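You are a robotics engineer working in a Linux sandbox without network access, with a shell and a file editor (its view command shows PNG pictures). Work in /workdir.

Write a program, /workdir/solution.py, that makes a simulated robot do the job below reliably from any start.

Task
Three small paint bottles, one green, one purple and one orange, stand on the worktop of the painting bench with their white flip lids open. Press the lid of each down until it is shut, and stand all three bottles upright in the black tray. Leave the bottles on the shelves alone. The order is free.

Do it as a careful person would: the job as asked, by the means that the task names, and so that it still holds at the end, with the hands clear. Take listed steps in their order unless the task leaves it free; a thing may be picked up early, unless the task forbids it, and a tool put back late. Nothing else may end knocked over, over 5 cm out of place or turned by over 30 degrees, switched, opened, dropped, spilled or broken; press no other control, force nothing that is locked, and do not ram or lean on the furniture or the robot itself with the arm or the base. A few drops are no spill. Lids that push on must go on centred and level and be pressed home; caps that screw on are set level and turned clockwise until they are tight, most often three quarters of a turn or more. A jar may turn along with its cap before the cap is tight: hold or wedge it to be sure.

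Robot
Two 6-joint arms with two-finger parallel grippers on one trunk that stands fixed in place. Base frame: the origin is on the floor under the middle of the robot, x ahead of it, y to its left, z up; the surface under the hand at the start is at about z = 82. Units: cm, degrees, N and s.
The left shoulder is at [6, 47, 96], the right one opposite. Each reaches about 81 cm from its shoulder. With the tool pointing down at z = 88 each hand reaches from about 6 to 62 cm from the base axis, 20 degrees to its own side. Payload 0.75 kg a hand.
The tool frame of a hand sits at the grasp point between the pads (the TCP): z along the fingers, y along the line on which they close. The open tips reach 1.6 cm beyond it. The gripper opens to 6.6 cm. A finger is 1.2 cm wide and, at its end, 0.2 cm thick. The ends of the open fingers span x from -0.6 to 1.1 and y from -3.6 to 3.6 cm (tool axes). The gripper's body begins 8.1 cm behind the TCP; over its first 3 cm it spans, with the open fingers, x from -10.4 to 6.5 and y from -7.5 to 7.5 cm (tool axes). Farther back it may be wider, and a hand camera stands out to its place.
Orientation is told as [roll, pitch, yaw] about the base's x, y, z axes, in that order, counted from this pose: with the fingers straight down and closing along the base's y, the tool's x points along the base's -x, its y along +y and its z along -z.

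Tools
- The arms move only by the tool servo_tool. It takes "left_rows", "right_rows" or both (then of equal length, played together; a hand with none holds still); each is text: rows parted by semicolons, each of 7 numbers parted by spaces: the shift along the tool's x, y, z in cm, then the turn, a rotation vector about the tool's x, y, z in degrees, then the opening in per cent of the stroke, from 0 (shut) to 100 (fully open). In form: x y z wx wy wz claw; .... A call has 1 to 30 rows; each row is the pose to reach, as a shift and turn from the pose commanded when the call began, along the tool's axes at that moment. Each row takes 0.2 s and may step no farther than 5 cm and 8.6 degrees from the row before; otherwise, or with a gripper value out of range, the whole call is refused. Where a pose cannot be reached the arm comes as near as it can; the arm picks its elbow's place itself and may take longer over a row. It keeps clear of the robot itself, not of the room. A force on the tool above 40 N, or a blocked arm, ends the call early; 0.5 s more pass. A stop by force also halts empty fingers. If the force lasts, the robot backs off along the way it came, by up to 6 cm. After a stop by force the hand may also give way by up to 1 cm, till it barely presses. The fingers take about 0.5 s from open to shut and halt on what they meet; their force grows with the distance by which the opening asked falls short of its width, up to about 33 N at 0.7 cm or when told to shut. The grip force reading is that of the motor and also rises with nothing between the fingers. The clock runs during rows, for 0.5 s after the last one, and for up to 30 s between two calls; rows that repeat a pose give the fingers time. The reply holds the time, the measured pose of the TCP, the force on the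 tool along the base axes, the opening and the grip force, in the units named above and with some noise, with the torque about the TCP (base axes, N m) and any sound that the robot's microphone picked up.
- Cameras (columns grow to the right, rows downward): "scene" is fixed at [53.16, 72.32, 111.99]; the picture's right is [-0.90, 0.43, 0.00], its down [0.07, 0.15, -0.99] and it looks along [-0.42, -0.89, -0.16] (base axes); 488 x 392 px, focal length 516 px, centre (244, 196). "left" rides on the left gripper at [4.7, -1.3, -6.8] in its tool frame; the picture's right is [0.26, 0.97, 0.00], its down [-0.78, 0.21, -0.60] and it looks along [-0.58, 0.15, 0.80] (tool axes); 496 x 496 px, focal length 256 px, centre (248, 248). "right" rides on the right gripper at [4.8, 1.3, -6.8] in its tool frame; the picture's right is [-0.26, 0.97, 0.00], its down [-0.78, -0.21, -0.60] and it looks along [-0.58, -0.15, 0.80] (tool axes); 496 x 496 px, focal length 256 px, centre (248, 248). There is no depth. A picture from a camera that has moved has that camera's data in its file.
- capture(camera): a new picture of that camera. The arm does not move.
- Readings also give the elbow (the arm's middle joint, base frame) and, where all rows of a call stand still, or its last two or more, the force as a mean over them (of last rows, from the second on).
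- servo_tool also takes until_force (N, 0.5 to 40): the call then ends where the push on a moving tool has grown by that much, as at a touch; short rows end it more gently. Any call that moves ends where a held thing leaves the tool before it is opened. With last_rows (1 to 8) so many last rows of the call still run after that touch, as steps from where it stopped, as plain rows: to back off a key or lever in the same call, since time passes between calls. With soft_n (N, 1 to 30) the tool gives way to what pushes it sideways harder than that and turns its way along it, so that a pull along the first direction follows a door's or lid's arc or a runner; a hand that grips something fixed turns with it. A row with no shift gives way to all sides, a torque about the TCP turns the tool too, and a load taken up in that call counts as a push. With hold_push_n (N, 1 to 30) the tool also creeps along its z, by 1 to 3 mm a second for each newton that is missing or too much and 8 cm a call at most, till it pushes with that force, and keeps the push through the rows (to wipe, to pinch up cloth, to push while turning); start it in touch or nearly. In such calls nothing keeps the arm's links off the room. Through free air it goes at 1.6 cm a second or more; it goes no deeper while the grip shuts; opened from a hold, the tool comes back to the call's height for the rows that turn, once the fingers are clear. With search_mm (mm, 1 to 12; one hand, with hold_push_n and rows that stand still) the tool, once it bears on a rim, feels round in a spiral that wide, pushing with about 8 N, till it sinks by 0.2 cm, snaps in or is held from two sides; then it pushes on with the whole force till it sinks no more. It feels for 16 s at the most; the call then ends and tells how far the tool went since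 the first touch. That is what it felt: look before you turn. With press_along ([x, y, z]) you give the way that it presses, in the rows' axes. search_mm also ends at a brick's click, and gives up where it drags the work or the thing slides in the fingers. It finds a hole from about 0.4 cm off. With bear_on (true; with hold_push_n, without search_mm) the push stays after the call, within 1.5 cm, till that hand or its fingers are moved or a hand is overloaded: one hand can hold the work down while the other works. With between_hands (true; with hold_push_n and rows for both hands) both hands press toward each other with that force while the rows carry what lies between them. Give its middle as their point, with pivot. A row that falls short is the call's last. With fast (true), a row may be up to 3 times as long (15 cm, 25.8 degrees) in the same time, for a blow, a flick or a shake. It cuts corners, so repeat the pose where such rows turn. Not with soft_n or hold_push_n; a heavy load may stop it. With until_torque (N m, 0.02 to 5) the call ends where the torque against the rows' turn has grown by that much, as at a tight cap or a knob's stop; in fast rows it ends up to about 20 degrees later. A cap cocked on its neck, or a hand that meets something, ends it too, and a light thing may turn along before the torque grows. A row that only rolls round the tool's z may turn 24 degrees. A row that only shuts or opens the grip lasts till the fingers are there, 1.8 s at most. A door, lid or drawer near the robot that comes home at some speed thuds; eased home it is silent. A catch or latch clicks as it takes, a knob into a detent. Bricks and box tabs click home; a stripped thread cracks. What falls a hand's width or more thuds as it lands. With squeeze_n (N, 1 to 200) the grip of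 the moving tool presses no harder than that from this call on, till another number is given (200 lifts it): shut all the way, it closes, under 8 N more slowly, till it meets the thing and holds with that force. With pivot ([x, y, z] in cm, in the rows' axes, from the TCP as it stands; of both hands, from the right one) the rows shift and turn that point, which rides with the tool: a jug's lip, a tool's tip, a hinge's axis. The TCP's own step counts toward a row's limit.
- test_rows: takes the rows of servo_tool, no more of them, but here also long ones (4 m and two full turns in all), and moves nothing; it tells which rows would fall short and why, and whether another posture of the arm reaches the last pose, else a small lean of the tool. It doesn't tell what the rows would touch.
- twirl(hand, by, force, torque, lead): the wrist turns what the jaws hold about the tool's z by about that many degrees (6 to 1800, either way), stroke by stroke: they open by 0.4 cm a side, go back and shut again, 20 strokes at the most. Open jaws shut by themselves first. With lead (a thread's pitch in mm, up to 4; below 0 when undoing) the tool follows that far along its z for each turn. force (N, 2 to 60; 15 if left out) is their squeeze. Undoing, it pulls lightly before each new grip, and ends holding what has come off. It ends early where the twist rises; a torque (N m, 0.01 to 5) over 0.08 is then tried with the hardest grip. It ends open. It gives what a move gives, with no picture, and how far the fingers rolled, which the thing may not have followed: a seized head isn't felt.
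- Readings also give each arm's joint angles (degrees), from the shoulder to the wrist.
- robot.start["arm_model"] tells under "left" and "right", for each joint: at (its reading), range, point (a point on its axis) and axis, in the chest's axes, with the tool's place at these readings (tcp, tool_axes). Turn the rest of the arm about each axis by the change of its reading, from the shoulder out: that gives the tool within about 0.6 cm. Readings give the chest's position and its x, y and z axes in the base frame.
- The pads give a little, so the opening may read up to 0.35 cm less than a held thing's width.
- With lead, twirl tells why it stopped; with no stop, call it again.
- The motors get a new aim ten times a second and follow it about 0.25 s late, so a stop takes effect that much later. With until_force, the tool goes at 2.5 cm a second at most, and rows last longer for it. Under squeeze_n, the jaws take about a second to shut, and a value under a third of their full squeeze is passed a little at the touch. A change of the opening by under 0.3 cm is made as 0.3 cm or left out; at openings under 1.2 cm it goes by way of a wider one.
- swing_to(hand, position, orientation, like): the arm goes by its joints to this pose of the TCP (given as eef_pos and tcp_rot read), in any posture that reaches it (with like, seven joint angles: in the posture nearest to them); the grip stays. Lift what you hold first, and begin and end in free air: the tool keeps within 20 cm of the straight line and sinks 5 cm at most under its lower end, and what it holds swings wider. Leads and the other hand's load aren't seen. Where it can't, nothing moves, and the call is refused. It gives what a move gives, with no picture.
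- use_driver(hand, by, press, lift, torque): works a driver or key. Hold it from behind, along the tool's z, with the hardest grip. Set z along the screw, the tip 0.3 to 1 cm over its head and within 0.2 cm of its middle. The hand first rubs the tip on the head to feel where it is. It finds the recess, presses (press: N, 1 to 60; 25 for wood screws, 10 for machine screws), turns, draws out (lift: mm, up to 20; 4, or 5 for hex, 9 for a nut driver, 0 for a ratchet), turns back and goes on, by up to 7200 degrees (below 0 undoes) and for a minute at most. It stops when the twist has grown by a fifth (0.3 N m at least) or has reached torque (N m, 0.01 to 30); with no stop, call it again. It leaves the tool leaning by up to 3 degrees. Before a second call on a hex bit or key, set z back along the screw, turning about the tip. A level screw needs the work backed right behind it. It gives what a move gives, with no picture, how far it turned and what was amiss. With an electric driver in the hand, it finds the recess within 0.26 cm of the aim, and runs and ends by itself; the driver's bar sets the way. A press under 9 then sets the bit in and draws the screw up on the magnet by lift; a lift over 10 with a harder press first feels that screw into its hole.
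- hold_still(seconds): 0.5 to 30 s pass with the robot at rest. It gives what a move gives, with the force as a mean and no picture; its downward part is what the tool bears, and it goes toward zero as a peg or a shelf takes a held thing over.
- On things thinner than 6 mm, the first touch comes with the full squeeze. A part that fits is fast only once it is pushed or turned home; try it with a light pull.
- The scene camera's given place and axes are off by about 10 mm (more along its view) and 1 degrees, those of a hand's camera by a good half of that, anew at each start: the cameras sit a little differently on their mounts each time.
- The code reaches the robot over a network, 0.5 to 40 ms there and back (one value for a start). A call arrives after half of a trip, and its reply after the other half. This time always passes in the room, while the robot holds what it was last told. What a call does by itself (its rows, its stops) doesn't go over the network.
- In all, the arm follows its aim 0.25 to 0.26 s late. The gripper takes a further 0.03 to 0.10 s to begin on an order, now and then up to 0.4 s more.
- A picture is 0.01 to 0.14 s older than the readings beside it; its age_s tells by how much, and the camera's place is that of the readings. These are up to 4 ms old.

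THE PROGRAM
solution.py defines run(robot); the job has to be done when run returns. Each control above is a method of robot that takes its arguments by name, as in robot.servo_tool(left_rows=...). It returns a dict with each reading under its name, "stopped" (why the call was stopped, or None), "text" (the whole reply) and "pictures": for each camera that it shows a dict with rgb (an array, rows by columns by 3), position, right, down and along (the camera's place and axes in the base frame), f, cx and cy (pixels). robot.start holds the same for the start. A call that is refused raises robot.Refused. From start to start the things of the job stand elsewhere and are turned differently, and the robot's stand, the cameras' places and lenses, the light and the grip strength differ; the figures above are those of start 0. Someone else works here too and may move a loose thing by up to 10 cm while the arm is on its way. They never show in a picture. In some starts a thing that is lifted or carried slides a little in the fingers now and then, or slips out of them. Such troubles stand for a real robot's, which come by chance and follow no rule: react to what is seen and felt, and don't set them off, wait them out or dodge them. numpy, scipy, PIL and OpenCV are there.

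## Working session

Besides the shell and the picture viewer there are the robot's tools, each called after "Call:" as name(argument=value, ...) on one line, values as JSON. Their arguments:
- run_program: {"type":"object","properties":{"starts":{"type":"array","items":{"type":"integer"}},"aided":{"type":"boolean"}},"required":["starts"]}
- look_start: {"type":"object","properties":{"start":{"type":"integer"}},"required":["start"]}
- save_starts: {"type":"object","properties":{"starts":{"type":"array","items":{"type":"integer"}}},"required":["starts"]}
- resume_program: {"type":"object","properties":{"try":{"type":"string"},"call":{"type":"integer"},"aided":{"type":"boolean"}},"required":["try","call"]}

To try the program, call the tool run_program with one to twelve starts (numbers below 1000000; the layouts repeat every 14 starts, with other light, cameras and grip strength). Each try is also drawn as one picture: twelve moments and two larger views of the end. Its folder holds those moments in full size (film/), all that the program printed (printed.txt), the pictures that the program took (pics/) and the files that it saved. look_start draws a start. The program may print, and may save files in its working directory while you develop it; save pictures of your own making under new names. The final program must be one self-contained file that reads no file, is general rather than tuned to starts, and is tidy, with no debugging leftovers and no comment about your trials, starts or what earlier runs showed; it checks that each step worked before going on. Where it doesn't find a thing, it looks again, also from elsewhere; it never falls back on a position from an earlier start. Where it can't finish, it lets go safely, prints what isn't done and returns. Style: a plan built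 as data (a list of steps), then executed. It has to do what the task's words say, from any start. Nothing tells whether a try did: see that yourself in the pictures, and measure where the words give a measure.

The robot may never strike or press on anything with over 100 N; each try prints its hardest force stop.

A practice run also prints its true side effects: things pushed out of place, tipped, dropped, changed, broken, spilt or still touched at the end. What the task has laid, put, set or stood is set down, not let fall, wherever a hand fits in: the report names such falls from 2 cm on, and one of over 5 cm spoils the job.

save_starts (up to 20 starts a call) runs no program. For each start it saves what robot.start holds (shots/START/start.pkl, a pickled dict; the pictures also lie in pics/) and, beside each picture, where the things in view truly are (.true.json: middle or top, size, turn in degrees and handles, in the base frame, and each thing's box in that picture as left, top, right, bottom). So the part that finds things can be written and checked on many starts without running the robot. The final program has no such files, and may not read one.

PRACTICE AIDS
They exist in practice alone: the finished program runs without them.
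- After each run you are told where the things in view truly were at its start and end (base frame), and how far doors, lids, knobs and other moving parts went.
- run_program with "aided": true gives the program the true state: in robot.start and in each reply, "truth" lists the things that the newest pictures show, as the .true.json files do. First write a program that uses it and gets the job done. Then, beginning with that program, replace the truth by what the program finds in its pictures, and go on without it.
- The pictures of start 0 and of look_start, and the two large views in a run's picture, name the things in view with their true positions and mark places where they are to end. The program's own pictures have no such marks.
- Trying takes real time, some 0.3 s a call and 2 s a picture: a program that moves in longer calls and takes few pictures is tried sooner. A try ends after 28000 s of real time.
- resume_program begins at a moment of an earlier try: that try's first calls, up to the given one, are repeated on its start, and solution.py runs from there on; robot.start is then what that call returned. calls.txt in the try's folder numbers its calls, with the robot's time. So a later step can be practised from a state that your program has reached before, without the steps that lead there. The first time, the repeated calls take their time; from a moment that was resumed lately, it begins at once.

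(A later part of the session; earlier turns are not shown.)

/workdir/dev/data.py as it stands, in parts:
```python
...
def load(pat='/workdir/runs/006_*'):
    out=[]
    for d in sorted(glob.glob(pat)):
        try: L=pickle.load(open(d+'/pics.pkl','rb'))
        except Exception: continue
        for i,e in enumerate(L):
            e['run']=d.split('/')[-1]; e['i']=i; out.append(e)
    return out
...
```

```bash
cd /workdir/dev; cat vision.py models.py
```

```text
# ---------------------------------------------------------------- pictures

TABLE = 82.0
WOOD = np.array([170.0, 128.0, 88.0])               # pictures are balanced so that the worktop reads this
COLOURS = ("green", "orange", "purple")


def ramp(value, zero, one):
    return np.clip((value - zero) / (one - zero), 0.0, 1.0)


def grid(*ranges):
    """All combinations of the given values, one to a row."""
    return np.stack(np.meshgrid(*ranges, indexing="ij"), axis=-1).reshape(-1, len(ranges))


def sample(image, pixels):
    """The image's values at a table (rows by columns by 2) of pixels; zero outside it."""
    table = np.ascontiguousarray(np.clip(pixels, -10, 10000), np.float32)
    return np.concatenate([cv2.remap(image, table[k:k + 30000], None, cv2.INTER_LINEAR)
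                           for k in range(0, len(table), 30000)])


class Hull:
    """The outline of a convex thing in a picture."""

    def __init__(self, pixels):
        self.first = cv2.convexHull(np.float32(pixels), returnPoints=False)[:, 0]
        self.second = np.roll(self.first, -1)
        along = pixels[self.second] - pixels[self.first]
        self.lengths = np.maximum(np.linalg.norm(along, axis=1), 1e-6)
        self.normals = along[:, ::-1] * [1, -1] / self.lengths[:, None]
        self.offsets = (self.normals * pixels[self.first]).sum(axis=1)

    def distance(self, pixels):
        """Pixels to the outline, below zero inside it."""
        return (pixels @ self.normals.T - self.offsets).max(axis=-1)

    def spread(self, spacing):
        """Points along the outline: the corners they lie between, their share of the way, their normals."""
        ends = np.cumsum(self.lengths)
        way = np.arange(0.0, ends[-1], max(spacing, ends[-1] / 300))
        side = np.searchsorted(ends, way, side="right")
        return self.first[side], self.second[side], 1 - (ends[side] - way) / self.lengths[side], self.normals[side]


class Picture:
    """A camera picture, with a map for each kind of surface that matters here."""

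    def __init__(self, shot, correction=np.zeros(6)):
        axes = Rotation.from_matrix(np.array([shot["right"], shot["down"], shot["along"]])).as_matrix()
        self.position = np.array(shot["position"]) + correction[:3] @ axes
        self.axes = turn(correction[3:]) @ axes
        self.focal, self.centre = shot["f"], np.array([shot["cx"], shot["cy"]]) - 0.5
        self.rgb = cv2.GaussianBlur(np.asarray(shot["rgb"], np.float32), (0, 0), 0.7)
        self.clear = np.ones(self.rgb.shape[:2], np.float32)
        balanced = self.rgb * np.float32(WOOD / self.worktop_colour())
        self.tone = np.log(balanced + 25)
        red, green, blue = np.log(balanced + 6).transpose(2, 0, 1)
        light, warm, yellow = balanced[:, :, 1] / np.float32(WOOD[1]), red - green, green - blue
        neutral = ramp(np.abs(warm - 0.01), 0.2, 0.12) * ramp(yellow, -0.3, -0.18) * ramp(light, 0.65, 0.95)
        clipped = ramp(self.rgb.min(axis=2), 225, 245)
        self.white = np.maximum(neutral * ramp(yellow, 0.22, 0.12), clipped)
        self.dark = ramp(light, 1.05, 0.85) * ramp(np.abs(warm + 0.02), 0.22, 0.14) * ramp(np.abs(yellow + 0.03), 0.28, 0.2)
        self.wood = ramp(np.abs(warm - 0.29), 0.17, 0.11) * ramp(np.abs(yellow - 0.37), 0.22, 0.14) * ramp(light, 0.3, 0.45)
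        self.paint = {"green": ramp(warm, 0.12, 0.02) * ramp(yellow, 0.25, 0.42) * ramp(light, 1.3, 1.05),
                      "orange": ramp(warm, 0.42, 0.6) * ramp(yellow, 0.42, 0.65),
                      "purple": ramp(warm, -0.1, 0.05) * ramp(yellow, -0.25, -0.6)}
        self.pale = np.maximum(neutral * ramp(yellow, 0.45, 0.35), clipped)
        self.evidences = {}

    def worktop_colour(self):
        bench = grid(np.arange(24.0, 56.0, 0.5), np.arange(-70.0, 70.0, 0.5), [TABLE])
        seen = sample(self.rgb, self.project(bench)[None])[0]
        for colours in (seen, self.rgb[::4, ::4].reshape(-1, 3)):
            red, green, blue = np.log(colours + 6).T
            brown = (np.abs(red - green - 0.28) < 0.18) & (np.abs(green - blue - 0.4) < 0.24) & (colours[:, 0] > 60)
            if brown.sum() > 200:
                return np.median(colours[brown], axis=0)
        return WOOD

    def project(self, points):
        v = (points - self.position) @ self.axes.T
        return v[..., :2] / np.maximum(v[..., 2:], 0.5) * self.focal + self.centre

    def nearest_at(self, pixel, point):
        """The place seen at a pixel that is nearest to a point whose height is better known than the rest."""
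        ray = np.append((pixel - self.centre) / self.focal, 1.0) @ self.axes
        weighted = ray * [1, 1, 10]
        return self.position + ray * (weighted @ (point - self.position)) / (weighted @ ray)

    def evidence(self, colour):
        """How much each pixel speaks for a bottle's white head, for its body and for its surroundings."""
        if colour not in self.evidences:
            paint = self.paint[colour]
            self.evidences[colour] = self.clear[:, :, None] * np.dstack(
                [1.4 * self.white + 0.6 * self.pale - 1, np.maximum(1.4 * paint, 0.8 * self.pale) - 0.5,
                 -0.4 * np.maximum(self.pale, paint)])
        return self.evidences[colour]

    def without(self, parts, border=3):
        """This picture, less what some convex parts cover."""
        rest = copy.copy(self)
        rest.clear, rest.evidences = self.clear.copy(), {}
        for part in parts:
            if ((part - self.position) @ self.axes[2]).min() > 0.5:
                corners = np.int32(cv2.convexHull(np.float32(self.project(part))))
                cv2.fillConvexPoly(rest.clear, corners, 0.0)
                cv2.polylines(rest.clear, [corners], True, 0.0, 2 * border + 1)
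        return rest


def fit_outline(picture, shape, sigma, inside, reaches, start=None, outside=None):
    """Fit the numbers of a shape (a list of convex parts) to the edges in a picture.

    'inside' has a map for each part. Returns the numbers and, for each part, how many points
    of its outline were in view and how many of them lay on an edge.
    """
    x = np.zeros(len(sigma)) if start is None else np.array(start, float)
    for reach in reaches:
        parts = shape(x)
        hulls = [Hull(picture.project(part)) for part in parts]
        depths = [np.linalg.norm(part.mean(axis=0) - picture.position) for part in parts]
        bases = np.cumsum([0] + [len(part) for part in parts])
        corners = picture.project(np.vstack(parts))
        steps = np.arange(-reach - 2, reach + 2.1, 0.5)
        found = []
        for k, hull in enumerate(hulls):
            first, second, share, normals = hull.spread(2.5)
            first, second = first + bases[k], second + bases[k]
            points = corners[first] + share[:, None] * (corners[second] - corners[first])
            lines = points[:, None] + steps[:, None] * normals[:, None]
            clear = sample(picture.clear, lines)
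            seen, inner = clear[:, len(steps) // 2] > 0.99, np.zeros(len(points), bool)
            for j, other in enumerate(hulls):
                if j != k:
                    covered = other.distance(points) < 0.5
                    seen &= ~(covered & (depths[j] < depths[k]))
                    inner |= covered
            tone, own = sample(picture.tone, lines), sample(inside[k], lines)
            beyond = 1 - 0.6 * own if outside is None else sample(outside, lines)
            contrast = np.linalg.norm(tone[:, 6:-2] - tone[:, 2:-6], axis=2)
            strength = contrast / (contrast + 0.25) * own[:, :-8] * beyond[:, 8:] * clear[:, 8:] * clear[:, :-8]
            best = (strength * np.exp(-0.5 * (steps[4:-4] / reach) ** 2)).argmax(axis=1)
            near = np.clip(best[:, None] + np.arange(-3, 4), 0, len(steps) - 9)
            peak = np.take_along_axis(contrast, near, axis=1) ** 4 + 1e-12
            shift = (peak * steps[4:-4][near]).sum(axis=1) / peak.sum(axis=1)
            weight = ramp(strength[np.arange(len(best)), best], 0.05, 0.3) * np.where(inner, 0.4, 1.0)
            found.append([v[seen] for v in (first, second, share, normals, shift, weight, ~inner, np.full(len(best), k))])
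        first, second, share, normals, shift, weight, outer, owner = map(np.concatenate, zip(*found))
        slopes = []
        for nudge in np.eye(len(x)) * 0.01:
            moved = (picture.project(np.vstack(shape(x + nudge))) - corners) / 0.01
            slopes.append(((moved[first] + share[:, None] * (moved[second] - moved[first])) * normals).sum(axis=1))
        slopes, change = np.array(slopes).T, np.zeros(len(x))
        for scale in np.geomspace(reach, max(0.8, reach / 4), 5):
            trust = 0.3 * weight / (1 + ((shift - slopes @ change) / scale) ** 2) ** 2 / max(1.0, reach / 3) ** 2
            change = np.linalg.solve(slopes.T * trust @ slopes + np.diag(1 / np.square(sigma)),
                                     slopes.T @ (trust * shift) - x / np.square(sigma))
        x = x + change
    hits = weight * ramp(np.abs(shift - slopes @ change), 2.0, 1.0)
    return x, np.array([[(outer & (owner == k)).sum(), hits[outer & (owner == k)].sum()] for k in range(len(parts))])


# ---------------------------------------------------------------- the things in the pictures

BENCH_X, BENCH_Y = (20.0, 63.0), (-62.0, 62.0)      # where things are looked for
BOTTLE_HEIGHT, BODY_RADIUS, CAP_RADIUS = 9.1, 1.6, 1.3
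CAP_TOP = TABLE + BOTTLE_HEIGHT
GRASP_DEPTH = 3.2               # a bottle is carried this far under its cap's top
LID_OPEN = 100.0
HINGE = np.array([CAP_RADIUS, 0.0, 0.0])


def rings(*radii_and_heights, count=24):
    circle = np.array([heading(360.0 * k / count) for k in range(count)])
    return np.vstack([radius * circle + height * UP for radius, height in radii_and_heights])


def finger_parts(p, rot, width, back=5.6):
    """The two fingers from their tips to some way back, as wedges."""
    tip = np.array([[0.5, 0, TIP], [-0.5, 0, TIP], [0.5, 0.1, TIP], [-0.5, 0.1, TIP]])
    slant = np.array([[0.29, 0.0, -1], [-0.21, 0.03, -1], [0.29, 0.2, -1], [-0.21, 0.2, -1]])
    wedge = np.vstack([tip, tip + back * slant]) + [0, width / 2, 0]
    return [p + wedge * [1, side, 1] @ rot.T for side in (-1, 1)]


class Bottle:
    """A bottle's pose: the middle of its cap's top, its axes (x to the hinge, z up the bottle), its lid's angle."""

    CAP = rings((CAP_RADIUS, 0.0), (CAP_RADIUS, -1.35))
    BODY = rings((1.2, -1.4), (1.5, -1.9), (BODY_RADIUS, -2.4), (BODY_RADIUS, -BOTTLE_HEIGHT))
    LID = rings((CAP_RADIUS, 0.0), (CAP_RADIUS, 0.8))

    def __init__(self, colour, top, axes, lid):
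        self.colour, self.top, self.axes, self.lid = colour, np.array(top, float), axes, lid

    def point(self, local):
        return self.top + np.asarray(local) @ self.axes.T

    def on_lid(self, local, lid=None):
        """Where a point of the lid, given as it lies when shut, is at an angle."""
        return self.point(HINGE + (np.asarray(local) - HINGE) @ turn([0, self.lid if lid is None else lid, 0]).T)

    def parts(self):
        return [self.point(self.CAP), self.point(self.BODY), self.on_lid(self.LID)]

    def spheres(self):
        """Middles of spheres as wide as the bottle that fill it and its lid."""
        return np.vstack([self.point(grid([0], [0], np.arange(-8.0, -0.4, 1.5))), self.on_lid([0, 0, 0.4])])

    def stands(self):
        return self.axes[2, 2] > 0.93

    def waist(self):
        """The point of its axis by which it is carried."""
        return self.point([0, 0, -GRASP_DEPTH])

    def lowest(self):
        return np.vstack(self.parts()[:2])[:, 2].min()

    def levelled(self):
        """A bottle at rest only seems to slant, by as much as the hand is off its reading."""
        axis = self.axes[:, 2]
        if self.stands():
            return self.moved(turn(righting(axis, UP)), self.top, self.top)
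        if abs(axis[2]) < 0.15:
            return self.moved(turn(righting(axis, heading(angle_of(axis)))), self.waist(), self.waist())
        return self

    def moved(self, rot, origin, new_origin):
        """This bottle turned about a point that then goes to another place."""
        return Bottle(self.colour, new_origin + rot @ (self.top - origin), rot @ self.axes, self.lid)

    def changed(self, x):
        """This bottle shifted by x[:3], turned about its own axes by x[3:6], its lid opened by x[6]."""
        return Bottle(self.colour, self.top + x[:3], self.axes @ turn(x[3:6]), self.lid + x[6])


def slide_bottle(picture, bottle, reach):
    """Slide the bottle's silhouette over the picture by up to 'reach' cm. Returns the best score and pose."""
    depth = (bottle.top - picture.position) @ picture.axes[2]
    zoom = 8.0 * max(depth, 4.0) / picture.focal
    cap, body, lid = [np.clip(picture.project(part), -200, 700) * zoom for part in bottle.parts()]
    corner = np.vstack([cap, body, lid]).min(axis=0) - 6
    size = np.int32(np.vstack([cap, body, lid]).max(axis=0) + 7 - corner)
    layers = np.zeros((3, size[1], size[0]), np.float32)
    for layer, pixels in zip((0, 1, 0), (cap, body, lid)):
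        cv2.fillConvexPoly(layers[layer], np.int32(16 * cv2.convexHull(np.float32(pixels - corner))), 1.0, shift=4)
    whole = layers.max(axis=0)
    layers[1], layers[2] = whole - layers[0], cv2.dilate(whole, np.ones((9, 9))) - whole
    margin = int(8 * reach)
    window = cv2.warpAffine(picture.evidence(bottle.colour), np.c_[zoom * np.eye(2), margin - corner], tuple(size + 2 * margin))
    scores = cv2.matchTemplate(window, np.dstack(layers), cv2.TM_CCORR) / 64
    row, column = np.unravel_index(scores.argmax(), scores.shape)
    pixel = picture.project(bottle.top) + (np.array([column, row]) - margin) / zoom
    return scores.max(), Bottle(bottle.colour, picture.nearest_at(pixel, bottle.top), bottle.axes, bottle.lid)


def fit_bottle(picture, bottle, sigma):
    """Refine a pose on the edges. The result's 'support' is the share of its head's outline that was found."""
    body = np.maximum(picture.pale, picture.paint[bottle.colour])
    x, found = fit_outline(picture, lambda x: bottle.changed(x).parts(), sigma,
                           [picture.pale, body, picture.pale], (7, 5, 4, 3, 3))
    fitted = bottle.changed(x)
    fitted.support = (found[0, 1] + found[2, 1]) / (found[0, 0] + found[2, 0] + 3)
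    fitted.merit = (2 * found[:, 1] - found[:, 0]) @ [1, 0.3, 1] * np.linalg.norm(fitted.top - picture.position) / 100
    return fitted


def best_bottle(picture, guesses, reach, sigma, support=0.6):
    """The best fit from the most promising of some guessed poses, or None if it is not convincing.

    The first guess has the lid where it is expected; a lid at another angle has to fit clearly better.
    """
    slid = sorted((slide_bottle(picture, guess, reach) for guess in guesses), key=lambda pair: -pair[0])
    best_of_lid = {bottle.lid: (score, bottle) for score, bottle in reversed(slid)}
    fits = [(score, fit_bottle(picture, bottle, sigma)) for score, bottle in dict.fromkeys(slid[:3] + list(best_of_lid.values()))]
    _, best = max(fits, key=lambda pair: 2 * pair[0] + pair[1].merit - min(abs(pair[1].lid - guesses[0].lid) / 10, 2.5))
    return best if best.support > support and best.merit > 2 else None


def paint_areas(picture, bottle):
    """For each colour, the square centimetres of it within a bottle's outline."""
    mask = np.zeros(picture.clear.shape, np.float32)
    cap, body, lid = bottle.parts()
    for part, value in ((body, 1.0), (cap, 0.0), (lid, 0.0)):
        cv2.fillConvexPoly(mask, np.int32(cv2.convexHull(np.float32(picture.project(part)))), value)
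    pixel = np.linalg.norm(bottle.point([0, 0, -4]) - picture.position) / picture.focal
    return {colour: (mask * picture.clear * paint).sum() * pixel ** 2 for colour, paint in picture.paint.items()}


def likely_places(picture, colour, axis, height, spacing):
    """Score every place on the bench for a bottle with this axis and its cap at this height."""
    tops = grid(np.arange(*BENCH_X, spacing), np.arange(*BENCH_Y, spacing), [height])
    tops = tops[sample(picture.white * picture.clear, picture.project(tops[:, None] - 0.3 * axis))[:, 0] > 0.3]
    if not len(tops):
        return []
    side = np.cross(picture.position - tops, axis)
    side /= np.linalg.norm(side, axis=1, keepdims=True) + 1e-6
    frames = np.stack([np.broadcast_to(-axis, side.shape), side, np.cross(axis, side)], axis=1)

    def at(image, downs, across, front):
        return sample(image, picture.project(tops[:, None] + grid(downs, across, [front]) @ frames))

    evidence, downs = picture.evidence(colour), np.arange(2.8, 8.5, 0.4)
    paint = np.sort(at(picture.paint[colour] * picture.clear, downs, [-0.9, 0, 0.9], 1.4), axis=1)[:, -5:].mean(axis=1)
    scores = (at(evidence, [0, 0.8], [-0.9, 0, 0.9], 0)[..., 0].mean(axis=1) + paint
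              + at(evidence, downs[::2], [-1, 0, 1], 0)[..., 1].mean(axis=1)
              + 3 * at(evidence, [0.5, 3, 5, 7], [-2.4, 2.4], 0)[..., 2].mean(axis=1))
    return [(scores[k], tops[k], axis) for k in np.argsort(-scores)[:40] if paint[k] > 0.15]


def find_bottle(picture, colour, lids, lying=False):
    """Search the whole picture for the bottle of a colour, its lid at one of the given angles."""
    if lying:
        places = [place for angle in range(0, 360, 12)
                  for place in likely_places(picture, colour, heading(angle), TABLE + BODY_RADIUS, 0.7)]
    else:
        places = likely_places(picture, colour, UP, CAP_TOP, 0.4)
    tried = []
    for score, top, axis in sorted(places, key=lambda place: -place[0]):
        if score < 0.6 or len(tried) == 3:
            break
        if any(np.linalg.norm(top - other) < 2.5 for other in tried):
            continue
        tried.append(top)
        axes = turn([0, 0, angle_of(axis)]) @ turn([0, 90 * lying, 0])
        guesses = [Bottle(colour, top, axes @ turn([0, 0, angle]), lid)
                   for lid in lids for angle in (range(0, 360, 15) if lid else [0])]
        bottle = best_bottle(picture, guesses, 1.2, [1, 1, 0.6, 4 + 4 * lying, 4 + 4 * lying, 15, 3])
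        if bottle:
            areas = paint_areas(picture, bottle)
            if areas[colour] > 0.15 and colour == max(areas, key=areas.get):
                return bottle
    return None


class Load:
    """A bottle in a hand. Its label and paint, as first seen there, show how it has slid since."""

    def __init__(self, hand, bottle, picture):
        waist = hand.rot.T @ (bottle.waist() - hand.p) * [1, 0, 1]
        self.first = self.pose = bottle.moved(hand.rot.T, bottle.waist(), waist)
        self.hand, self.origin, self.match = hand, bottle.waist(), 1.0
        front = angle_of(self.pose.axes.T @ (hand.camera - waist))
        angles, heights = grid(np.arange(-45, 46, 7.5), np.arange(-8.8, 0.7, 0.2)).T
        radii = np.interp(heights, [-2.4, -1.9, -1.4, -1.35], [BODY_RADIUS, 1.5, 1.2, CAP_RADIUS])
        skin = self.pose.point(np.array([heading(front + angle) for angle in angles]) * radii[:, None] + heights[:, None] * UP)
        self.skin = skin[sample(picture.clear, picture.project(hand.p + skin[None] @ hand.rot.T))[0] > 0.99]
        self.looks = self.tones(picture, np.zeros((1, 3)))[0]

    def slipped(self, along, across, tilt):
        """The turn and the waist's new place after a slip between the pads."""
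        axis = self.first.axes[:, 2]
        rot = turn([0, tilt, 0])
        return rot, self.first.waist() + rot @ (along * axis + across * np.cross([0, 1, 0], axis))

    def tones(self, picture, slips):
        poses = [self.slipped(*slip) for slip in slips]
        skins = np.array([waist + (self.skin - self.first.waist()) @ rot.T for rot, waist in poses])
        tones = sample(cv2.GaussianBlur(picture.tone, (0, 0), 2.0), picture.project(self.hand.p + skins @ self.hand.rot.T))
        tones = (tones - tones.mean(axis=1, keepdims=True)).reshape(len(slips), -1)
        return tones / (np.linalg.norm(tones, axis=1, keepdims=True) + 1e-6)

    def follow(self, picture):
        slips = grid(np.arange(-3.6, 1.1, 0.2), np.arange(-0.8, 0.9, 0.4), np.arange(-48.0, 49.0, 4.0))
        for size in (1.0, 0.5, 0.25, 0.25):
            matches = self.tones(picture, slips) @ self.looks
            best = slips[(matches - np.abs(slips) @ [0.004, 0.02, 0.0005]).argmax()]
            slips = best + size * grid(*[np.linspace(-1, 1, 5)] * 3) * [0.3, 0.4, 5.0]
        rot, waist = self.slipped(*best)
        self.pose, self.match, self.slip = self.first.moved(rot, self.first.waist(), waist), matches.max(), best

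    def bottle(self, p=None, rot=None):
        """The bottle in the base frame, with the hand where it is or at another pose."""
        return self.pose.moved(self.hand.rot if rot is None else rot, np.zeros(3), self.hand.p if p is None else p)

    def hand_pose(self, spot, rot):
        """The hand's pose that has the bottle's waist over a spot and its lowest point at the spot's height."""
        bottle = self.bottle(np.zeros(3), rot)
        return spot - [*bottle.waist()[:2], bottle.lowest()], rot


class Tray:
    """The tray's pose: the middle of its underside and its axes (x along it)."""

    LENGTH, WIDTH, HEIGHT, FLOOR = 22.0, 14.0, 2.5, 0.4

    def __init__(self, middle, axes):
        self.middle, self.axes = np.array(middle, float), axes

    def point(self, local):
        return self.middle + np.asarray(local) @ self.axes.T

    def parts(self):
        corner = rings((1.0, 0.0), count=16) @ turn([0, 0, 11.25])
        rim = corner + np.sign(corner) * [self.LENGTH / 2 - 1, self.WIDTH / 2 - 1, 0]
        return [self.point(np.vstack([rim + self.HEIGHT * UP, rim - 0.2 * np.sign(corner)]))]

    def holds(self, points, margin=0.0):
        local = np.abs((points - self.middle) @ self.axes)
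        return (local[..., 0] < self.LENGTH / 2 + margin) & (local[..., 1] < self.WIDTH / 2 + margin)

    def levelled(self):
        return Tray([*self.middle[:2], TABLE], turn([0, 0, angle_of(self.axes[:, 0])]))

    def changed(self, x):
        return Tray(self.middle + x[:3], self.axes @ turn(x[3:]))


def fit_tray(picture, tray, needed):
    """Refine a pose on the rim's edges; None if they are not found or less than 'needed' of the rim is in view."""
    x, found = fit_outline(picture, lambda x: tray.changed(x).parts(), [2, 2, 0.7, 3, 3, 6], [picture.dark],
                           (48, 32, 20, 12, 6, 4, 3), outside=1 - picture.dark)
    fitted = tray.changed(x)
    fitted.support = found[0, 1] / (found[0, 0] + 10)
    corners = fitted.parts()[0][1:16:4]
    in_view = sample(picture.clear, picture.project(np.linspace(corners, np.roll(corners, 1, axis=0), 12))).mean()
    return fitted if fitted.support > 0.6 and in_view >= needed else None


def find_tray(picture):
    """Search the picture for a dark rectangle with worktop around it."""
    xs, ys = np.arange(BENCH_X[0] - 15, BENCH_X[1] + 15, 0.5), np.arange(BENCH_Y[0] - 15, BENCH_Y[1] + 15, 0.5)
    plane = grid(xs, ys, [TABLE + 2]).reshape(len(xs), len(ys), 3)
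    maps = np.dstack([picture.dark - picture.wood, picture.wood - 0.7 * picture.dark]) * picture.clear[:, :, None]
    flat = sample(maps, picture.project(plane))
    steps, guesses = np.arange(-15, 15.1, 0.5), []
    for angle in range(0, 180, 6):
        local = np.abs(grid(steps, steps, [0]) @ turn([0, 0, angle])).reshape(len(steps), len(steps), 3)
        out = np.maximum(local[..., 0] - Tray.LENGTH / 2, local[..., 1] - Tray.WIDTH / 2)
        template = np.float32(np.dstack([(out < 0) * np.where(out > -2, 1, 0.4), (out > 0) * (out < 2)]))
        scores = cv2.matchTemplate(flat, template / template.sum(), cv2.TM_CCORR)
        row, column = np.unravel_index(scores.argmax(), scores.shape)
        guesses.append((scores.max(), Tray([xs[row] + 15, ys[column] + 15, TABLE], turn([0, 0, angle]))))
    score, tray = max(guesses, key=lambda pair: pair[0])
    return fit_tray(picture, tray, 0.7) if score > 0.35 else None
```

```bash
cd /workdir/dev; cat dbg.py show.py folds.py t14.py; ls /workdir /workdir/runs | head -80
```

```text
import pickle as _pk, functools as _ft, time as _tm
np.set_printoptions(suppress=True,linewidth=200,precision=2)
_out=open('log.txt','w'); _PICS=[]; _S={'truth':None,'t':0,'n':0}
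def log(*a):
    _out.write('%6.1f '%_S['t']+' '.join(str(np.round(x,2)) if isinstance(x,(np.ndarray,float,np.floating)) else str(x) for x in a)+'\n'); _out.flush()
def _desc(v):
    if isinstance(v,Bottle): return '<%s %s h%.0f lid%.0f tilt%.0f%s>'%(v.colour,np.round(v.top,1),angle_of(v.axes[:,0]),v.lid,math.degrees(math.acos(min(1,v.axes[2,2]))),' s%.2f m%.0f'%(v.support,v.merit) if hasattr(v,'merit') else '')
    if isinstance(v,Tray): return '<tray %s %.0f s%.2f>'%(np.round(v.middle,1),angle_of(v.axes[:,0]),getattr(v,'support',0))
    if isinstance(v,Arm): return v.side
    if isinstance(v,Picture): return 'pic%d'%getattr(v,'n',-1)
    if isinstance(v,np.ndarray) and v.shape==(3,3): return 'R(yaw%.0f lean%.0f)'%(angle_of(-v[:,0]),math.degrees(math.acos(min(1,-v[2,2]))))
    if isinstance(v,(tuple,list)): return '('+' '.join(map(_desc,v[:5]))+')'
    if isinstance(v,(float,np.floating,np.ndarray)): return str(np.round(v,1))
    if callable(v) or isinstance(v,(Job,Bench,Planner)): return ''
    return str(v)
def _truth(p,rad=7):
    s=''
    for t in _S['truth'] or []:
        if ('lid' in t['name'] or 'bottle' in t['name']) and np.hypot(*(np.array(t['centre'][:2])-p[:2]))<rad and t['centre'][2]<105:
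            s+=f" lid {t['now']}" if 'lid' in t['name'] else f" btl {t['centre']} tilt {t['tilt']} h {wrap(t['yaw']+90)}"
    return s
def _wrap(owner,name,enter=False):
    get=owner.get if isinstance(owner,dict) else lambda n:getattr(owner,n,None)
    f=get(name)
    if f is None: return
    @_ft.wraps(f)
    def g(*a,**k):
        if enter: log('>>',name,*map(_desc,a))
        t=_tm.process_time()
        try: r=f(*a,**k)
        except Trouble as e: log('!!',name,e); raise
        pics=[x for x in a if isinstance(x,Picture)]
        if pics and isinstance(r,(Bottle,Tray)) and hasattr(pics[0],'n'): _PICS[pics[0].n]['fits'].append((name,r.parts()))
        if not enter and name!='fit_tray' and not (name.startswith('find_') and r is None): log('  ',name,*[_desc(x) for x in a if not isinstance(x,list)][:4],'->',_desc(r),'%.1fs'%(_tm.process_time()-t))
        return r
    if isinstance(owner,dict): owner[name]=g
    else: setattr(owner,name,g)
for _n in ('fold','press','carry','pick','set_down','shut_lid','put_in_tray','put_back','recover','stand_up','make_ready','confirm','find_things'): _wrap(Job,_n,True)
for _n in ('search','inspect'): _wrap(Bench,_n,True)
for _n in ('fold','press','carry','stand_up'): _wrap(Planner,_n)
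_wrap(Job,'clear_in_tray'); _wrap(Bench,'record_tray'); _wrap(Bench,'track')
for _n in ('find_bottle','find_tray','fit_tray'): _wrap(globals(),_n)
_follow=Load.follow
def _follow2(self,picture):
    _follow(self,picture); log('   load pic%d'%picture.n,'slip',self.slip,'match',self.match,_desc(self.bottle())); _PICS[picture.n]['fits'].append(('load',self.bottle().parts()))
Load.follow=_follow2
_wrap(Hand,'calibrate')
_read=Arm.read
def _read2(self,reply):
    _read(self,reply); _S['t']=reply['time']; _S['truth']=reply.get('truth'); _S['n']+=1
    heard=[l for l in reply.get('text','').split('\n') if 'heard' in l]
    if self.p[2]<99 or heard or reply.get('stopped'): log('      .',self.side[0],self.p,reply[self.side+'_tcp_rot'],'w',self.width,'f',reply[self.side+'_contact_force'],_truth(self.p),*heard,reply.get('stopped') or '')
Arm.read=_read2
_shot=Hand.shot
def _shot2(self):
    r=self.robot.capture(camera=self.side); pic=r['pictures'][self.side]
    _PICS.append(dict(side=self.side,pic=pic,p=self.p.copy(),rot=self.rot.copy(),width=self.width,q=self.q.copy(),truth=r.get('truth'),corr=self.correction.copy(),fits=[],t=_S['t']))
    return pic
Hand.shot=_shot2
_picture=Hand.picture
def _picture2(self):
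    P=_picture(self); P.n=len(_PICS)-1; return P
Hand.picture=_picture2
_run=run
def run(robot):
    try: _run(robot)
    finally: _pk.dump(_PICS,open('pics.pkl','wb'))
import sys,pickle
sys.path.insert(0,'/workdir/dev')
from data import *
from lib import *
# show.py RUN zoom/full n n n ...
run=sys.argv[1]; mode=sys.argv[2]; L=pickle.load(open('/workdir/runs/%s/pics.pkl'%run,'rb')); ims=[]
for n in map(int,sys.argv[3:]):
    e=L[n]; P=Picture(e['pic'],e['corr'])
    if mode=='full': M=np.array([[1.,0,0],[0,1,0]]); size=496
    else:
        fs=[f for f in e['fits'] if len(f[1])==3]
        c=P.project(fs[-1][1][0].mean(0)) if fs else np.array([248,120]); M=np.array([[2.5,0,160-2.5*c[0]],[0,2.5,190-2.5*c[1]]]); size=320
    im=cv2.warpAffine(e['pic']['rgb'],M,(size,size),flags=cv2.INTER_CUBIC)
    for name,parts in (e['fits'] if mode=='full' else fs[-1:]):
        for part,col in zip(parts,((255,0,0),(0,255,255),(0,0,255))):
            cv2.polylines(im,[np.int32(cv2.convexHull(np.float32(np.clip(P.project(part),-2000,2000)*M[0,0]+M[:,2]))*16)],True,col,1,cv2.LINE_AA,4)
    ims.append(label(im,'pic%d t=%.0f'%(n,e['t'])))
sheet(ims,cols=min(len(ims),4 if mode=='full' else 6))
import sys,glob,re
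import numpy as np
def near(l,p):
    best=None
    for m in re.finditer(r'(?:lid (\S+) )?btl \[(.*?)\] tilt (\d+)',l):
        c=np.array(eval(m[2])); d=np.hypot(*(c[:2]-p[:2]))
        if best is None or d<best[0]: best=(d,m[1],c,int(m[3]))
    return best
for d in sorted(glob.glob('/workdir/runs/%s*'%sys.argv[1])):
    L=open(d+'/log.txt').read().split('\n')
    for i,l in enumerate(L):
        if '>> fold' in l:
            j=i+1
            while j<len(L) and '>>' not in L[j]: j+=1
            blk=L[i:j]; held=[n for n,x in enumerate(blk) if re.search(r' w 2\.[2-6]',x)]
            p=np.array(re.search(r'\[(.*?)\]',l)[1].split(),float)
            s=d.split('/')[-1][4:]+' '+l.split('<')[1][:3]+' '+re.sub(' +',' ',blk[1].split('->')[-1].rsplit(')',1)[0])
            if held and near(blk[held[0]],p):
                a,b,c=near(blk[held[0]],p),near(blk[held[1]],p),near(blk[held[-1]+1],p); tr=[np.array(re.search(r'-> <\w+ \[(.*?)\]',x)[1].split(),float) for x in blk if 'track' in x]; s+=' stray %s'%np.round(tr[0]-tr[1],1)
                s+=' lid %s>%s>%s tilt %d>%d up %.1f shift %.1f'%(a[1],b[1],c[1],b[3],c[3],b[2][2]-a[2][2],np.hypot(*(c[2]-a[2])[:2]))
                s+=' fz %.0f'%(eval(re.search(r'f (\[.*?\])',blk[held[1]])[1])[2]-eval(re.search(r'f (\[.*?\])',blk[held[-1]+1])[1])[2])
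            print(s)
from lib import *
import pickle,lib
np.set_printoptions(suppress=True,linewidth=170,precision=2)
def pic(run,n,cache={}):
    if run not in cache: cache.clear(); cache[run]=pickle.load(open('/workdir/runs/%s/pics.pkl'%run,'rb'))
    e=cache[run][n]; return Picture(e['pic'],e['corr']).without(finger_parts(e['p'],e['rot'],e['width'],back=7.5)),e
if __name__=='__main__':
  for n,top in ((59,[37.4,29,91]),(60,[35.3,26.6,90.8]),(64,[37.5,28.6,91.4]),(68,[36.5,28.5,90.6])):
    P,e=pic('010_start3',n); b=Bottle('orange',top,np.eye(3),0)
    s,b2=slide_bottle(P,b,3.0); print(n,s,b2.top)
    body=np.maximum(P.pale,P.paint['orange'])
    x,found=fit_outline(P,lambda x:b2.changed(x).parts(),[1,1,.8,3.5,3.5,12,.1],[P.pale,body,P.pale],(7,5,4,3,3)); print(x,found.tolist(),b2.changed(x).top)
  P,e=pic('010_start3',23); T=Tray([35.9,-10.4,82],turn([0,0,70]))
  V=P.without(e['fits'][0][1],14)
  for reaches in ((24,16,10,6,4,3),(48,32,20,12,6,4,3),(64,40,24,16,10,6,4,3)):
    x,found=fit_outline(V,lambda x:T.changed(x).parts(),[2,2,.7,3,3,6],[V.dark],reaches,outside=1-V.dark); print(reaches,x,found,T.changed(x).middle)
/workdir:
dev
pics
runs
shots
solution.py
start0
view

/workdir/runs:
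002_start0
003_start0
004_start0
005_start0
006_start1
006_start13
006_start2
006_start4
006_start6
006_start9
007_start0
007_start4
008_start10
008_start3
008_start4
008_start5
008_start7
008_start8
009_start3
009_start8
010_start1
010_start11
010_start12
010_start13
010_start3
010_start9
011_start101
011_start11
011_start111
011_start12
011_start13
011_start3
012_start11
012_start111
012_start12
012_start3
013_start100
013_start102
013_start103
013_start104
013_start105
013_start106
013_start3
```

```bash
cd /workdir/dev; python folds.py 013; grep -v 'find_' ../runs/013_start102/log.txt | grep -v '   \. ' | cut -c1-220
```

```text
start100 ora  (left ([ 0 15 0] 28.4) stray [ 0.6 -0.2  1. ] lid 100.0>72.2>72.1 tilt 1>0 up 0.1 shift 0.2 fz -0
start100 ora  (left ([ 0 15 0] 29.4) stray [ 0.6 -0.1  0.9] lid 72.5>43.1>43.3 tilt 1>0 up 0.0 shift 0.1 fz 4
start100 gre  (left ([ 0 15 0] 28.6) stray [0.7 0.  1. ] lid 101.2>78.1>77.9 tilt 6>0 up 0.1 shift 0.7 fz 5
start100 gre  (left ([ 0 15 0] 29.7) stray [0.7 0.  0.9] lid 77.9>48.7>50.4 tilt 1>0 up 0.0 shift 0.2 fz 2
start100 pur  (right ([ 0 15 0] 28.4) stray [-0.2  0.1 -0.1] lid 99.9>72.6>72.6 tilt 1>0 up 0.0 shift 0.2 fz -1
start100 pur  (right ([ 0 15 0] 29.4) stray [-0.3  0.  -0.2] lid 72.6>42.7>43.2 tilt 1>0 up 0.0 shift 0.1 fz -1
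start102 gre  (left ([ 0 40 0] 27.5) stray [-0.1  0.1  0.1] lid 99.7>73.0>79.7 tilt 0>0 up 0.0 shift 0.8 fz -2
start102 gre  (left ([ 0 40 0] 29.1) stray [-0.1  0.1  0.1] lid 79.9>52.2>52.6 tilt 1>0 up 0.0 shift 0.3 fz -0
start102 ora  (left ([ 0 15 0] 29.1) stray [0. 0. 0.] lid 100.2>71.5>71.6 tilt 0>0 up -0.1 shift 0.1 fz 5
start102 ora  (left ([ 0 15 0] 28.5) stray [-0.1  0.  -0.1] lid 71.9>42.7>42.8 tilt 0>0 up -0.1 shift 0.1 fz 8
start102 pur  (right ([ 0 15 0] 29.7) stray [-0.5  0.1 -0.7] lid 100.1>70.1>70.0 tilt 0>0 up 0.0 shift 0.1 fz 2
start102 pur  (right ([ 0 15 0] 28.1) stray [-0.5  0.1 -0.7] lid 70.1>41.4>41.4 tilt 0>0 up 0.0 shift 0.1 fz 1
start103 pur  (right ([180 15 0] 28.9) stray [0.1 0.4 0.2] lid 100.4>72.9>72.6 tilt 3>0 up 0.0 shift 0.1 fz 6
start103 pur  (right ([180 15 0] 28.7) stray [0.2 0.4 0. ] lid 72.5>30.5>30.2 tilt 0>0 up -0.1 shift 0.0 fz 2
start103 ora  (left ([0 5 0] 27.7) stray [ 0.1 -0.3 -0.7] lid 100.0>71.5>72.0 tilt 2>0 up 0.0 shift 0.2 fz 4
start103 ora  (left ([0 5 0] 18.2) stray [ 0.  -0.1 -0.4] lid 72.0>53.0>54.0 tilt 0>0 up 0.0 shift 0.2 fz 4
start103 gre  (left ([ 0 15 0] 28.4) stray [0.1 0.5 0.3] lid 100.2>73.0>73.3 tilt 0>0 up -0.1 shift 0.1 fz 4
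start103 gre  (left ([ 0 15 0] 30.3) stray [0.1 0.5 0.3] lid 73.3>40.1>41.6 tilt 0>0 up -0.1 shift 0.1 fz 5
start104 ora  (left ([ 0 15 0] 28.4) stray [-0.2  0.2 -0.3] lid 99.9>71.7>71.6 tilt 0>0 up -0.1 shift 0.0 fz 5
start104 ora  (left ([ 0 15 0] 29.1) stray [-0.2  0.2 -0.2] lid 72.1>42.4>42.3 tilt 1>0 up 0.0 shift 0.2 fz 7
start104 pur  (right ([ 0 15 0] 28.2)
start104 pur  (right ([180 15 0] 31.3) stray [0.3 0.1 0. ] lid 107.7>112.1>113.2 tilt 13>0 up 0.2 shift 1.1 fz 8
start104 pur  (right ([180 10 0] 23.5)
start104 pur  (right ([180 10 0] 24.8) stray [0.2 0.  0. ] lid 113.1>89.0>88.9 tilt 0>0 up -0.1 shift 0.2 fz 6
start104 pur  (right ([180 10 0] 22.1) stray [0.1 0.  0. ] lid 89.5>64.7>64.4 tilt 0>0 up -0.1 shift 0.1 fz 7
start104 pur  (right ([180 10 0] 23.1) stray [0.2 0.1 0. ] lid 65.2>40.5>40.2 tilt 1>0 up 0.0 shift 0.1 fz 5
start104 gre  (left ([ 0 15 0] 28.3) stray [ 0.2 -0.1  0.4] lid 99.9>72.3>72.3 tilt 2>0 up 0.0 shift 0.3 fz 5
start104 gre  (left ([ 0 15 0] 28.9) stray [ 0.3 -0.1  0.3] lid 72.0>40.6>40.2 tilt 3>0 up 0.0 shift 0.2 fz 2
start105 pur  (right ([180 15 0] 27.5) stray [0.1 0.4 0.4] lid 100.2>69.5>68.6 tilt 0>0 up 0.0 shift 0.1 fz 7
start105 pur  (right ([ 0 15 0] 26.3) stray [-0.2  0.3  0.7] lid 69.2>34.8>37.8 tilt 1>0 up 0.0 shift 0.2 fz 6
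start105 ora  (left ([ 0 15 0] 28.7) stray [ 0.1 -0.5  0.5] lid 99.9>71.5>71.1 tilt 0>0 up -0.1 shift 0.1 fz 6
start105 ora  (left ([ 0 15 0] 30.1) stray [ 0.1 -0.5  0.5] lid 71.1>27.6>27.6 tilt 1>0 up 0.0 shift 0.1 fz 7
start105 gre  (left ([ 0 15 0] 27.9) stray [ 0.3 -0.4  0.5] lid 100.1>73.8>73.7 tilt 0>0 up 0.0 shift 0.2 fz 5
start105 gre  (left ([ 0 15 0] 30.0) stray [ 0.3 -0.5  0.6] lid 73.6>41.0>41.1 tilt 0>0 up 0.0 shift 0.2 fz 2
start106 gre  (left ([ 0 15 0] 28.6) stray [-0.4  0.  -0.5] lid 99.9>71.1>73.0 tilt 0>0 up -0.1 shift 0.1 fz 4
start106 gre  (left ([ 0 15 0] 28.6) stray [-0.4  0.  -0.4] lid 73.4>48.4>48.2 tilt 4>0 up 0.0 shift 0.8 fz 5
start106 pur  (right ([ 0 15 0] 26.9) stray [0.5 0.5 0.7] lid 100.6>74.5>74.6 tilt 1>0 up 0.0 shift 0.4 fz 4
start106 pur  (right ([ 0 15 0] 30.6) stray [0.5 0.6 0.9] lid 75.3>45.6>47.7 tilt 3>0 up 0.0 shift 0.9 fz 8
start106 ora  (left ([180 15 0] 28.8) stray [-0.3  0.  -0.3] lid 100.8>80.4>80.2 tilt 9>0 up 0.1 shift 1.3 fz 4
start106 ora  (left ([180 15 0] 29.2) stray [-0.2 -0.1 -0.3] lid 81.2>55.9>56.1 tilt 5>0 up 0.1 shift 0.7 fz 7
start3 gre  (left ([ 0 15 15] 28.7) stray [-0.6  0.4 -0.8] lid 100.2>82.8>82.9 tilt 11>0 up 0.2 shift 1.5 fz 3
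start3 gre  (left ([ 0 10 15] 29.0) stray [-0.6  0.3 -0.7] lid 85.3>59.5>58.6 tilt 6>0 up 0.1 shift 0.8 fz 1
start3 pur  (right ([0 5 0] 28.0) stray [ 0.1 -0.3  0.2] lid 100.5>74.2>74.2 tilt 1>0 up 0.0 shift 0.1 fz 3
start3 pur  (right ([0 5 0] 16.8) stray [ 0.1 -0.1  0. ] lid 74.7>57.2>57.2 tilt 0>0 up 0.0 shift 0.1 fz 5
start3 pur  (right ([0 5 0] 17.7) stray [ 0.1 -0.2  0.1] lid 61.8>43.5>43.0 tilt 5>0 up 0.0 shift 0.4 fz 4
start3 ora  (left ([ 0 15 0] 28.4) stray [-0.6 -0.1 -0.3] lid 101.2>71.7>71.6 tilt 1>0 up 0.0 shift 0.1 fz 6
start3 ora  (left ([ 0 15 0] 32.4) stray [-0.7 -0.1 -0.4] lid 72.4>38.8>38.9 tilt 1>0 up 0.0 shift 0.2 fz 8
  10.7    calibrate left -> True 0.1s
  14.5    calibrate right -> True 0.1s
  14.5 >> search  (tray green orange purple)
  22.4    record_tray  pic5 <tray [ 35.2 -12.6  82.6] 60 s0.93> -> None 0.0s
  29.7 >> make_ready  green
  29.7 >> inspect  green
  32.5    track  pic7 green 3.0 -> <green [43.3  5.8 91.1] h105 lid97 tilt0> 0.6s
  32.5 >> shut_lid  green
  32.5 >> fold  <green [43.3  5.8 91.1] h105 lid97 tilt0>
  32.5    fold  <green [43.3  5.8 91.1] h105 lid97 tilt0> -> (left ([ 0 40  0] 27.5)) 0.1s
  39.5    track  pic8 green 3.0 -> <green [43.2  6.3 91.1] h106 lid99 tilt0> 0.1s
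  42.0    track  pic9 green 3.0 -> <green [43.3  6.2 91. ] h107 lid98 tilt0> 0.2s
  44.8    track  pic10 green 1.5 -> <green [43.3  6.2 91. ] h107 lid99 tilt0> 0.1s
  56.4 >> fold  <green [43.3  6.2 91. ] h107 lid71 tilt0>
  56.4    fold  <green [43.3  6.2 91. ] h107 lid71 tilt0> -> (left ([ 0 40  0] 29.1)) 0.1s
  57.8    track  pic11 green 3.0 -> <green [43.1  7.1 91.1] h105 lid80 tilt0> 0.2s
  60.5    track  pic12 green 3.0 -> <green [43.2  7.  91. ] h107 lid79 tilt0> 0.1s
  64.8    track  pic13 green 1.5 -> <green [43.2  7.  90.9] h107 lid79 tilt0> 0.0s
  76.4 >> press  <green [43.2  7.  90.9] h107 lid50 tilt0>
  76.4    press  <green [43.2  7.  90.9] h107 lid50 tilt0> -> (left R(yaw-32 lean10)) 0.1s
  82.2    track  pic14 green 3.0 -> <green [43.   6.4 91. ] h101 lid50 tilt0> 0.2s
  90.5 >> put_in_tray  green
  90.5 >> carry  <green [43.   6.4 91. ] h101 lid0 tilt0> 
  90.5    carry  <green [43.   6.4 91. ] h101 lid0 tilt0>  -> (right R(yaw55 lean35)) 1.1s
  90.5 >> pick  right <green [43.   6.4 91. ] h101 lid0 tilt0> R(yaw55 lean35)
 100.7    track  pic15 green 3.0 -> <green [43.3  6.4 91.5] h104 lid0 tilt0> 0.0s
 105.2    track  pic16 green 1.5 -> <green [43.3  6.3 91.5] h100 lid-0 tilt0> 0.0s
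 111.0    load pic18 slip [0.04 0.   0.  ] match 0.93 <green [43.5  6.2 96.5] h100 lid-0 tilt0>
 115.5    load pic19 slip [0. 0. 0.] match 0.96 <green [ 35.3 -12.8  94.8] h124 lid-0 tilt0>
 115.5    clear_in_tray  pic19 [ 35.2 -12.6  82.4] -> True 0.0s
 115.5 >> set_down  [ 35.2 -12.6  82.4] R(yaw80 lean35)
 125.4 >> confirm  green
 125.4 >> inspect  green
 127.5    track  pic20 green 3.0 -> <green [ 34.4 -11.5  92.2] h13 lid-0 tilt0> 0.0s
 127.5 >> make_ready  orange
 127.5 >> inspect  orange
 136.1    track  pic21 orange 3.0 -> <orange [36.9 13.3 91.2] h75 lid100 tilt0> 0.8s
 136.1 >> shut_lid  orange
 136.1 >> fold  <orange [36.9 13.3 91.2] h75 lid100 tilt0>
 136.1    fold  <orange [36.9 13.3 91.2] h75 lid100 tilt0> -> (left ([ 0 15  0] 29.1)) 0.0s
 142.1    track  pic22 orange 3.0 -> <orange [36.9 13.7 91.2] h77 lid97 tilt0> 0.2s
 144.6    track  pic23 orange 3.0 -> <orange [36.9 13.7 91.2] h77 lid101 tilt0> 0.2s
 146.4    track  pic24 orange 1.5 -> <orange [36.9 13.8 91.1] h77 lid100 tilt0> 0.1s
 157.4 >> fold  <orange [36.9 13.8 91.1] h77 lid70 tilt0>
 157.4    fold  <orange [36.9 13.8 91.1] h77 lid70 tilt0> -> (left ([ 0 15  0] 28.5)) 0.0s
 158.8    track  pic25 orange 3.0 -> <orange [37.  13.6 91.2] h77 lid73 tilt0> 0.3s
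 161.3    track  pic26 orange 3.0 -> <orange [37.1 13.6 91.3] h77 lid72 tilt0> 0.2s
 164.0    track  pic27 orange 1.5 -> <orange [37.  13.7 91.2] h77 lid71 tilt0> 0.0s
 174.8 >> press  <orange [37.  13.7 91.2] h77 lid43 tilt0>
 174.8    press  <orange [37.  13.7 91.2] h77 lid43 tilt0> -> (left R(yaw-17 lean0)) 0.0s
 179.9    track  pic28 orange 3.0 -> <orange [37.  13.2 91.2] h72 lid44 tilt0> 0.1s
 187.9 >> put_in_tray  orange
 187.9 >> carry  <orange [37.  13.2 91.2] h72 lid0 tilt0> 
 187.9    carry  <orange [37.  13.2 91.2] h72 lid0 tilt0>  -> (left R(yaw-47 lean20)) 0.3s
 187.9 >> pick  left <orange [37.  13.2 91.2] h72 lid0 tilt0> R(yaw-47 lean20)
 190.6    track  pic29 orange 3.0 -> <orange [37.1 13.3 91.2] h70 lid0 tilt0> 0.0s
 193.2    track  pic30 orange 1.5 -> <orange [37.3 13.3 91.2] h68 lid0 tilt0> 0.0s
 201.8    load pic32 slip [-0.04  0.    0.62] match 0.97 <orange [37.2 13.3 95.6] h68 lid0 tilt0>
 206.0    load pic33 slip [0.   0.   0.62] match 0.98 <orange [36.1 -5.8 95.5] h40 lid0 tilt0>
 206.0    track  pic33 green 2.0 -> None 0.0s
 206.0    record_tray  pic33 <tray [ 35.7 -14.8  81.9] 63 s0.76> -> None 0.0s
 206.0    clear_in_tray  pic33 [35.9 -5.7 82.4] -> False 0.0s
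 206.0 !! carry no spot for the orange bottle can be reached
 206.0 !! put_in_tray no spot for the orange bottle can be reached
 206.0 >> recover 
 206.0 >> put_back 
 206.0    load pic34 slip [0. 0. 0.] match 0.98 <orange [36.1 -5.7 95.5] h40 lid0 tilt1>
 210.8 >> set_down  [37.3 13.3 82. ] R(yaw-62 lean20)
 222.4 >> search  (tray green orange purple)
 242.2 >> make_ready  purple
 242.2 >> inspect  purple
 245.2    track  pic38 purple 3.0 -> <purple [ 50.1 -39.3  91.1] h-87 lid101 tilt0> 0.5s
 245.2 >> shut_lid  purple
 245.2 >> fold  <purple [ 50.1 -39.3  91.1] h-87 lid101 tilt0>
 245.2    fold  <purple [ 50.1 -39.3  91.1] h-87 lid101 tilt0> -> (right ([ 0 15  0] 29.7)) 0.0s
 250.4    track  pic39 purple 3.0 -> <purple [ 49.7 -39.7  90.9] h-88 lid99 tilt0> 0.2s
 252.7    track  pic40 purple 3.0 -> <purple [ 50.2 -39.8  91.6] h-88 lid101 tilt0> 0.2s
 257.3    track  pic41 purple 1.5 -> <purple [ 50.1 -39.9  91.5] h-89 lid100 tilt0> 0.1s
 269.4 >> fold  <purple [ 50.1 -39.9  91.5] h-89 lid70 tilt0>
 269.4    fold  <purple [ 50.1 -39.9  91.5] h-89 lid70 tilt0> -> (right ([ 0 15  0] 28.1)) 0.0s
 270.8    track  pic42 purple 3.0 -> <purple [ 49.6 -39.7  91. ] h-89 lid72 tilt0> 0.2s
 272.9    track  pic43 purple 3.0 -> <purple [ 50.1 -39.8  91.7] h-88 lid71 tilt0> 0.1s
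 277.5    track  pic44 purple 1.5 -> <purple [ 50.  -40.   91.6] h-89 lid72 tilt0> 0.1s
 288.6 >> press  <purple [ 50.  -40.   91.6] h-89 lid44 tilt0>
 288.6    press  <purple [ 50.  -40.   91.6] h-89 lid44 tilt0> -> (right R(yaw9 lean0)) 0.0s
 293.0    track  pic45 purple 3.0 -> <purple [ 50.1 -39.3  91.2] h-90 lid41 tilt0> 0.2s
 303.2 >> put_in_tray  purple
 303.2 >> carry  <purple [ 50.1 -39.3  91.2] h-90 lid0 tilt0> 
 303.2    carry  <purple [ 50.1 -39.3  91.2] h-90 lid0 tilt0>  -> (right R(yaw10 lean10)) 0.1s
 303.2 >> pick  right <purple [ 50.1 -39.3  91.2] h-90 lid0 tilt0> R(yaw10 lean10)
 305.2    track  pic46 purple 3.0 -> <purple [ 49.9 -39.7  91.2] h-88 lid-0 tilt0> 0.0s
 309.7    track  pic47 purple 1.5 -> <purple [ 50.1 -40.1  91.2] h-84 lid0 tilt0> 0.0s
 317.1    load pic49 slip [-0.15  0.05  1.25] match 0.97 <purple [ 50.3 -40.   95.4] h-84 lid0 tilt1>
 322.3    load pic50 slip [0.   0.05 0.62] match 0.96 <purple [ 33.1 -20.6  95.4] h-50 lid0 tilt1>
 322.3    track  pic50 green 2.0 -> None 0.0s
 322.3    record_tray  pic50 <tray [ 35.8 -14.4  82.1] 58 s0.91> -> None 0.0s
 322.3    clear_in_tray  pic50 [ 32.8 -20.4  82.4] -> True 0.1s
 322.3 >> set_down  [ 32.8 -20.4  82.4] R(yaw45 lean11)
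 332.0 >> confirm  purple
 332.0 >> inspect  purple
 334.9    track  pic51 purple 3.0 -> <purple [ 32.8 -19.6  92.1] h29 lid-0 tilt0> 0.0s
 334.9 >> make_ready  orange
 334.9 >> inspect  orange
 345.0    track  pic52 orange 3.0 -> <orange [37.2 13.4 91.2] h119 lid-0 tilt0> 0.0s
 345.0 >> shut_lid  orange
 345.0 >> put_in_tray  orange
 345.0 >> carry  <orange [37.2 13.4 91.2] h119 lid-0 tilt0> 
 345.0    carry  <orange [37.2 13.4 91.2] h119 lid-0 tilt0>  -> (right R(yaw63 lean45)) 0.7s
 345.0 >> pick  right <orange [37.2 13.4 91.2] h119 lid-0 tilt0> R(yaw63 lean45)
 355.7    track  pic53 orange 3.0 -> <orange [37.7 13.  91.4] h120 lid-0 tilt0> 0.0s
 360.4    track  pic54 orange 1.5 -> <orange [37.9 12.9 91.5] h122 lid-0 tilt0> 0.0s
 369.2    load pic56 slip [0. 0. 0.] match 0.95 <orange [38.1 12.9 96.8] h122 lid-0 tilt1>
 374.8    load pic57 slip [ 0.04 -0.05 -1.25] match 0.87 <orange [ 41.6 -10.8  94.5] h-180 lid-0 tilt1>
 374.8    track  pic57 purple 2.0 -> None 0.0s
 374.8    track  pic57 green 2.0 -> None 0.0s
 374.8    clear_in_tray  pic57 [ 41.5 -10.6  82.4] -> True 0.1s
 374.8 >> set_down  [ 41.5 -10.6  82.4] R(yaw120 lean43)
 383.9 >> confirm  orange
 383.9 >> inspect  orange
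 390.3    track  pic58 orange 3.0 -> <orange [40.8 -9.9 91.9] h2 lid-0 tilt0> 0.0s
 390.3 >> confirm  green
 390.3 >> inspect  green
 392.4    track  pic59 green 3.0 -> <green [ 33.8 -12.5  91.7] h12 lid-0 tilt0> 0.0s
 392.4 >> confirm  purple
 392.4 >> inspect  purple
 394.8    track  pic60 purple 3.0 -> <purple [ 31.9 -20.6  91.8] h31 lid-0 tilt0> 0.0s
 394.8 >> confirm  orange
 394.8 >> inspect  orange
 398.2    track  pic61 orange 3.0 -> <orange [ 40.8 -10.   92. ] h1 lid0 tilt0> 0.0s
```

```bash
cd /workdir/dev; cat > trays.py <<'E'
import sys,pickle,glob
import numpy as np
for d in sorted(glob.glob('/workdir/runs/%s*'%sys.argv[1])):
    L=pickle.load(open(d+'/pics.pkl','rb')); last=None; s=d.split('/')[-1]
    for n,e in enumerate(L):
        for t in e['truth'] or []:
            if 'tray' in t['name']:
                c=(tuple(t['centre']),t['yaw'])
                if last is None or np.hypot(*(np.array(c[0])-last[0])[:2])>0.15 or abs(c[1]-last[1])>0.9: s+='\n    pic%d t=%.0f %s %s'%(n,e['t'],t['name'],c); last=c
    print(s)
E
python trays.py 013; python trays.py 010
```

```text
Traceback (most recent call last):
  File "/workdir/dev/trays.py", line 8, in <module>
    c=(tuple(t['centre']),t['yaw'])
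             ~^^^^^^^^^^
KeyError: 'centre'
Traceback (most recent call last):
  File "/workdir/dev/trays.py", line 8, in <module>
    c=(tuple(t['centre']),t['yaw'])
             ~^^^^^^^^^^
KeyError: 'centre'
```

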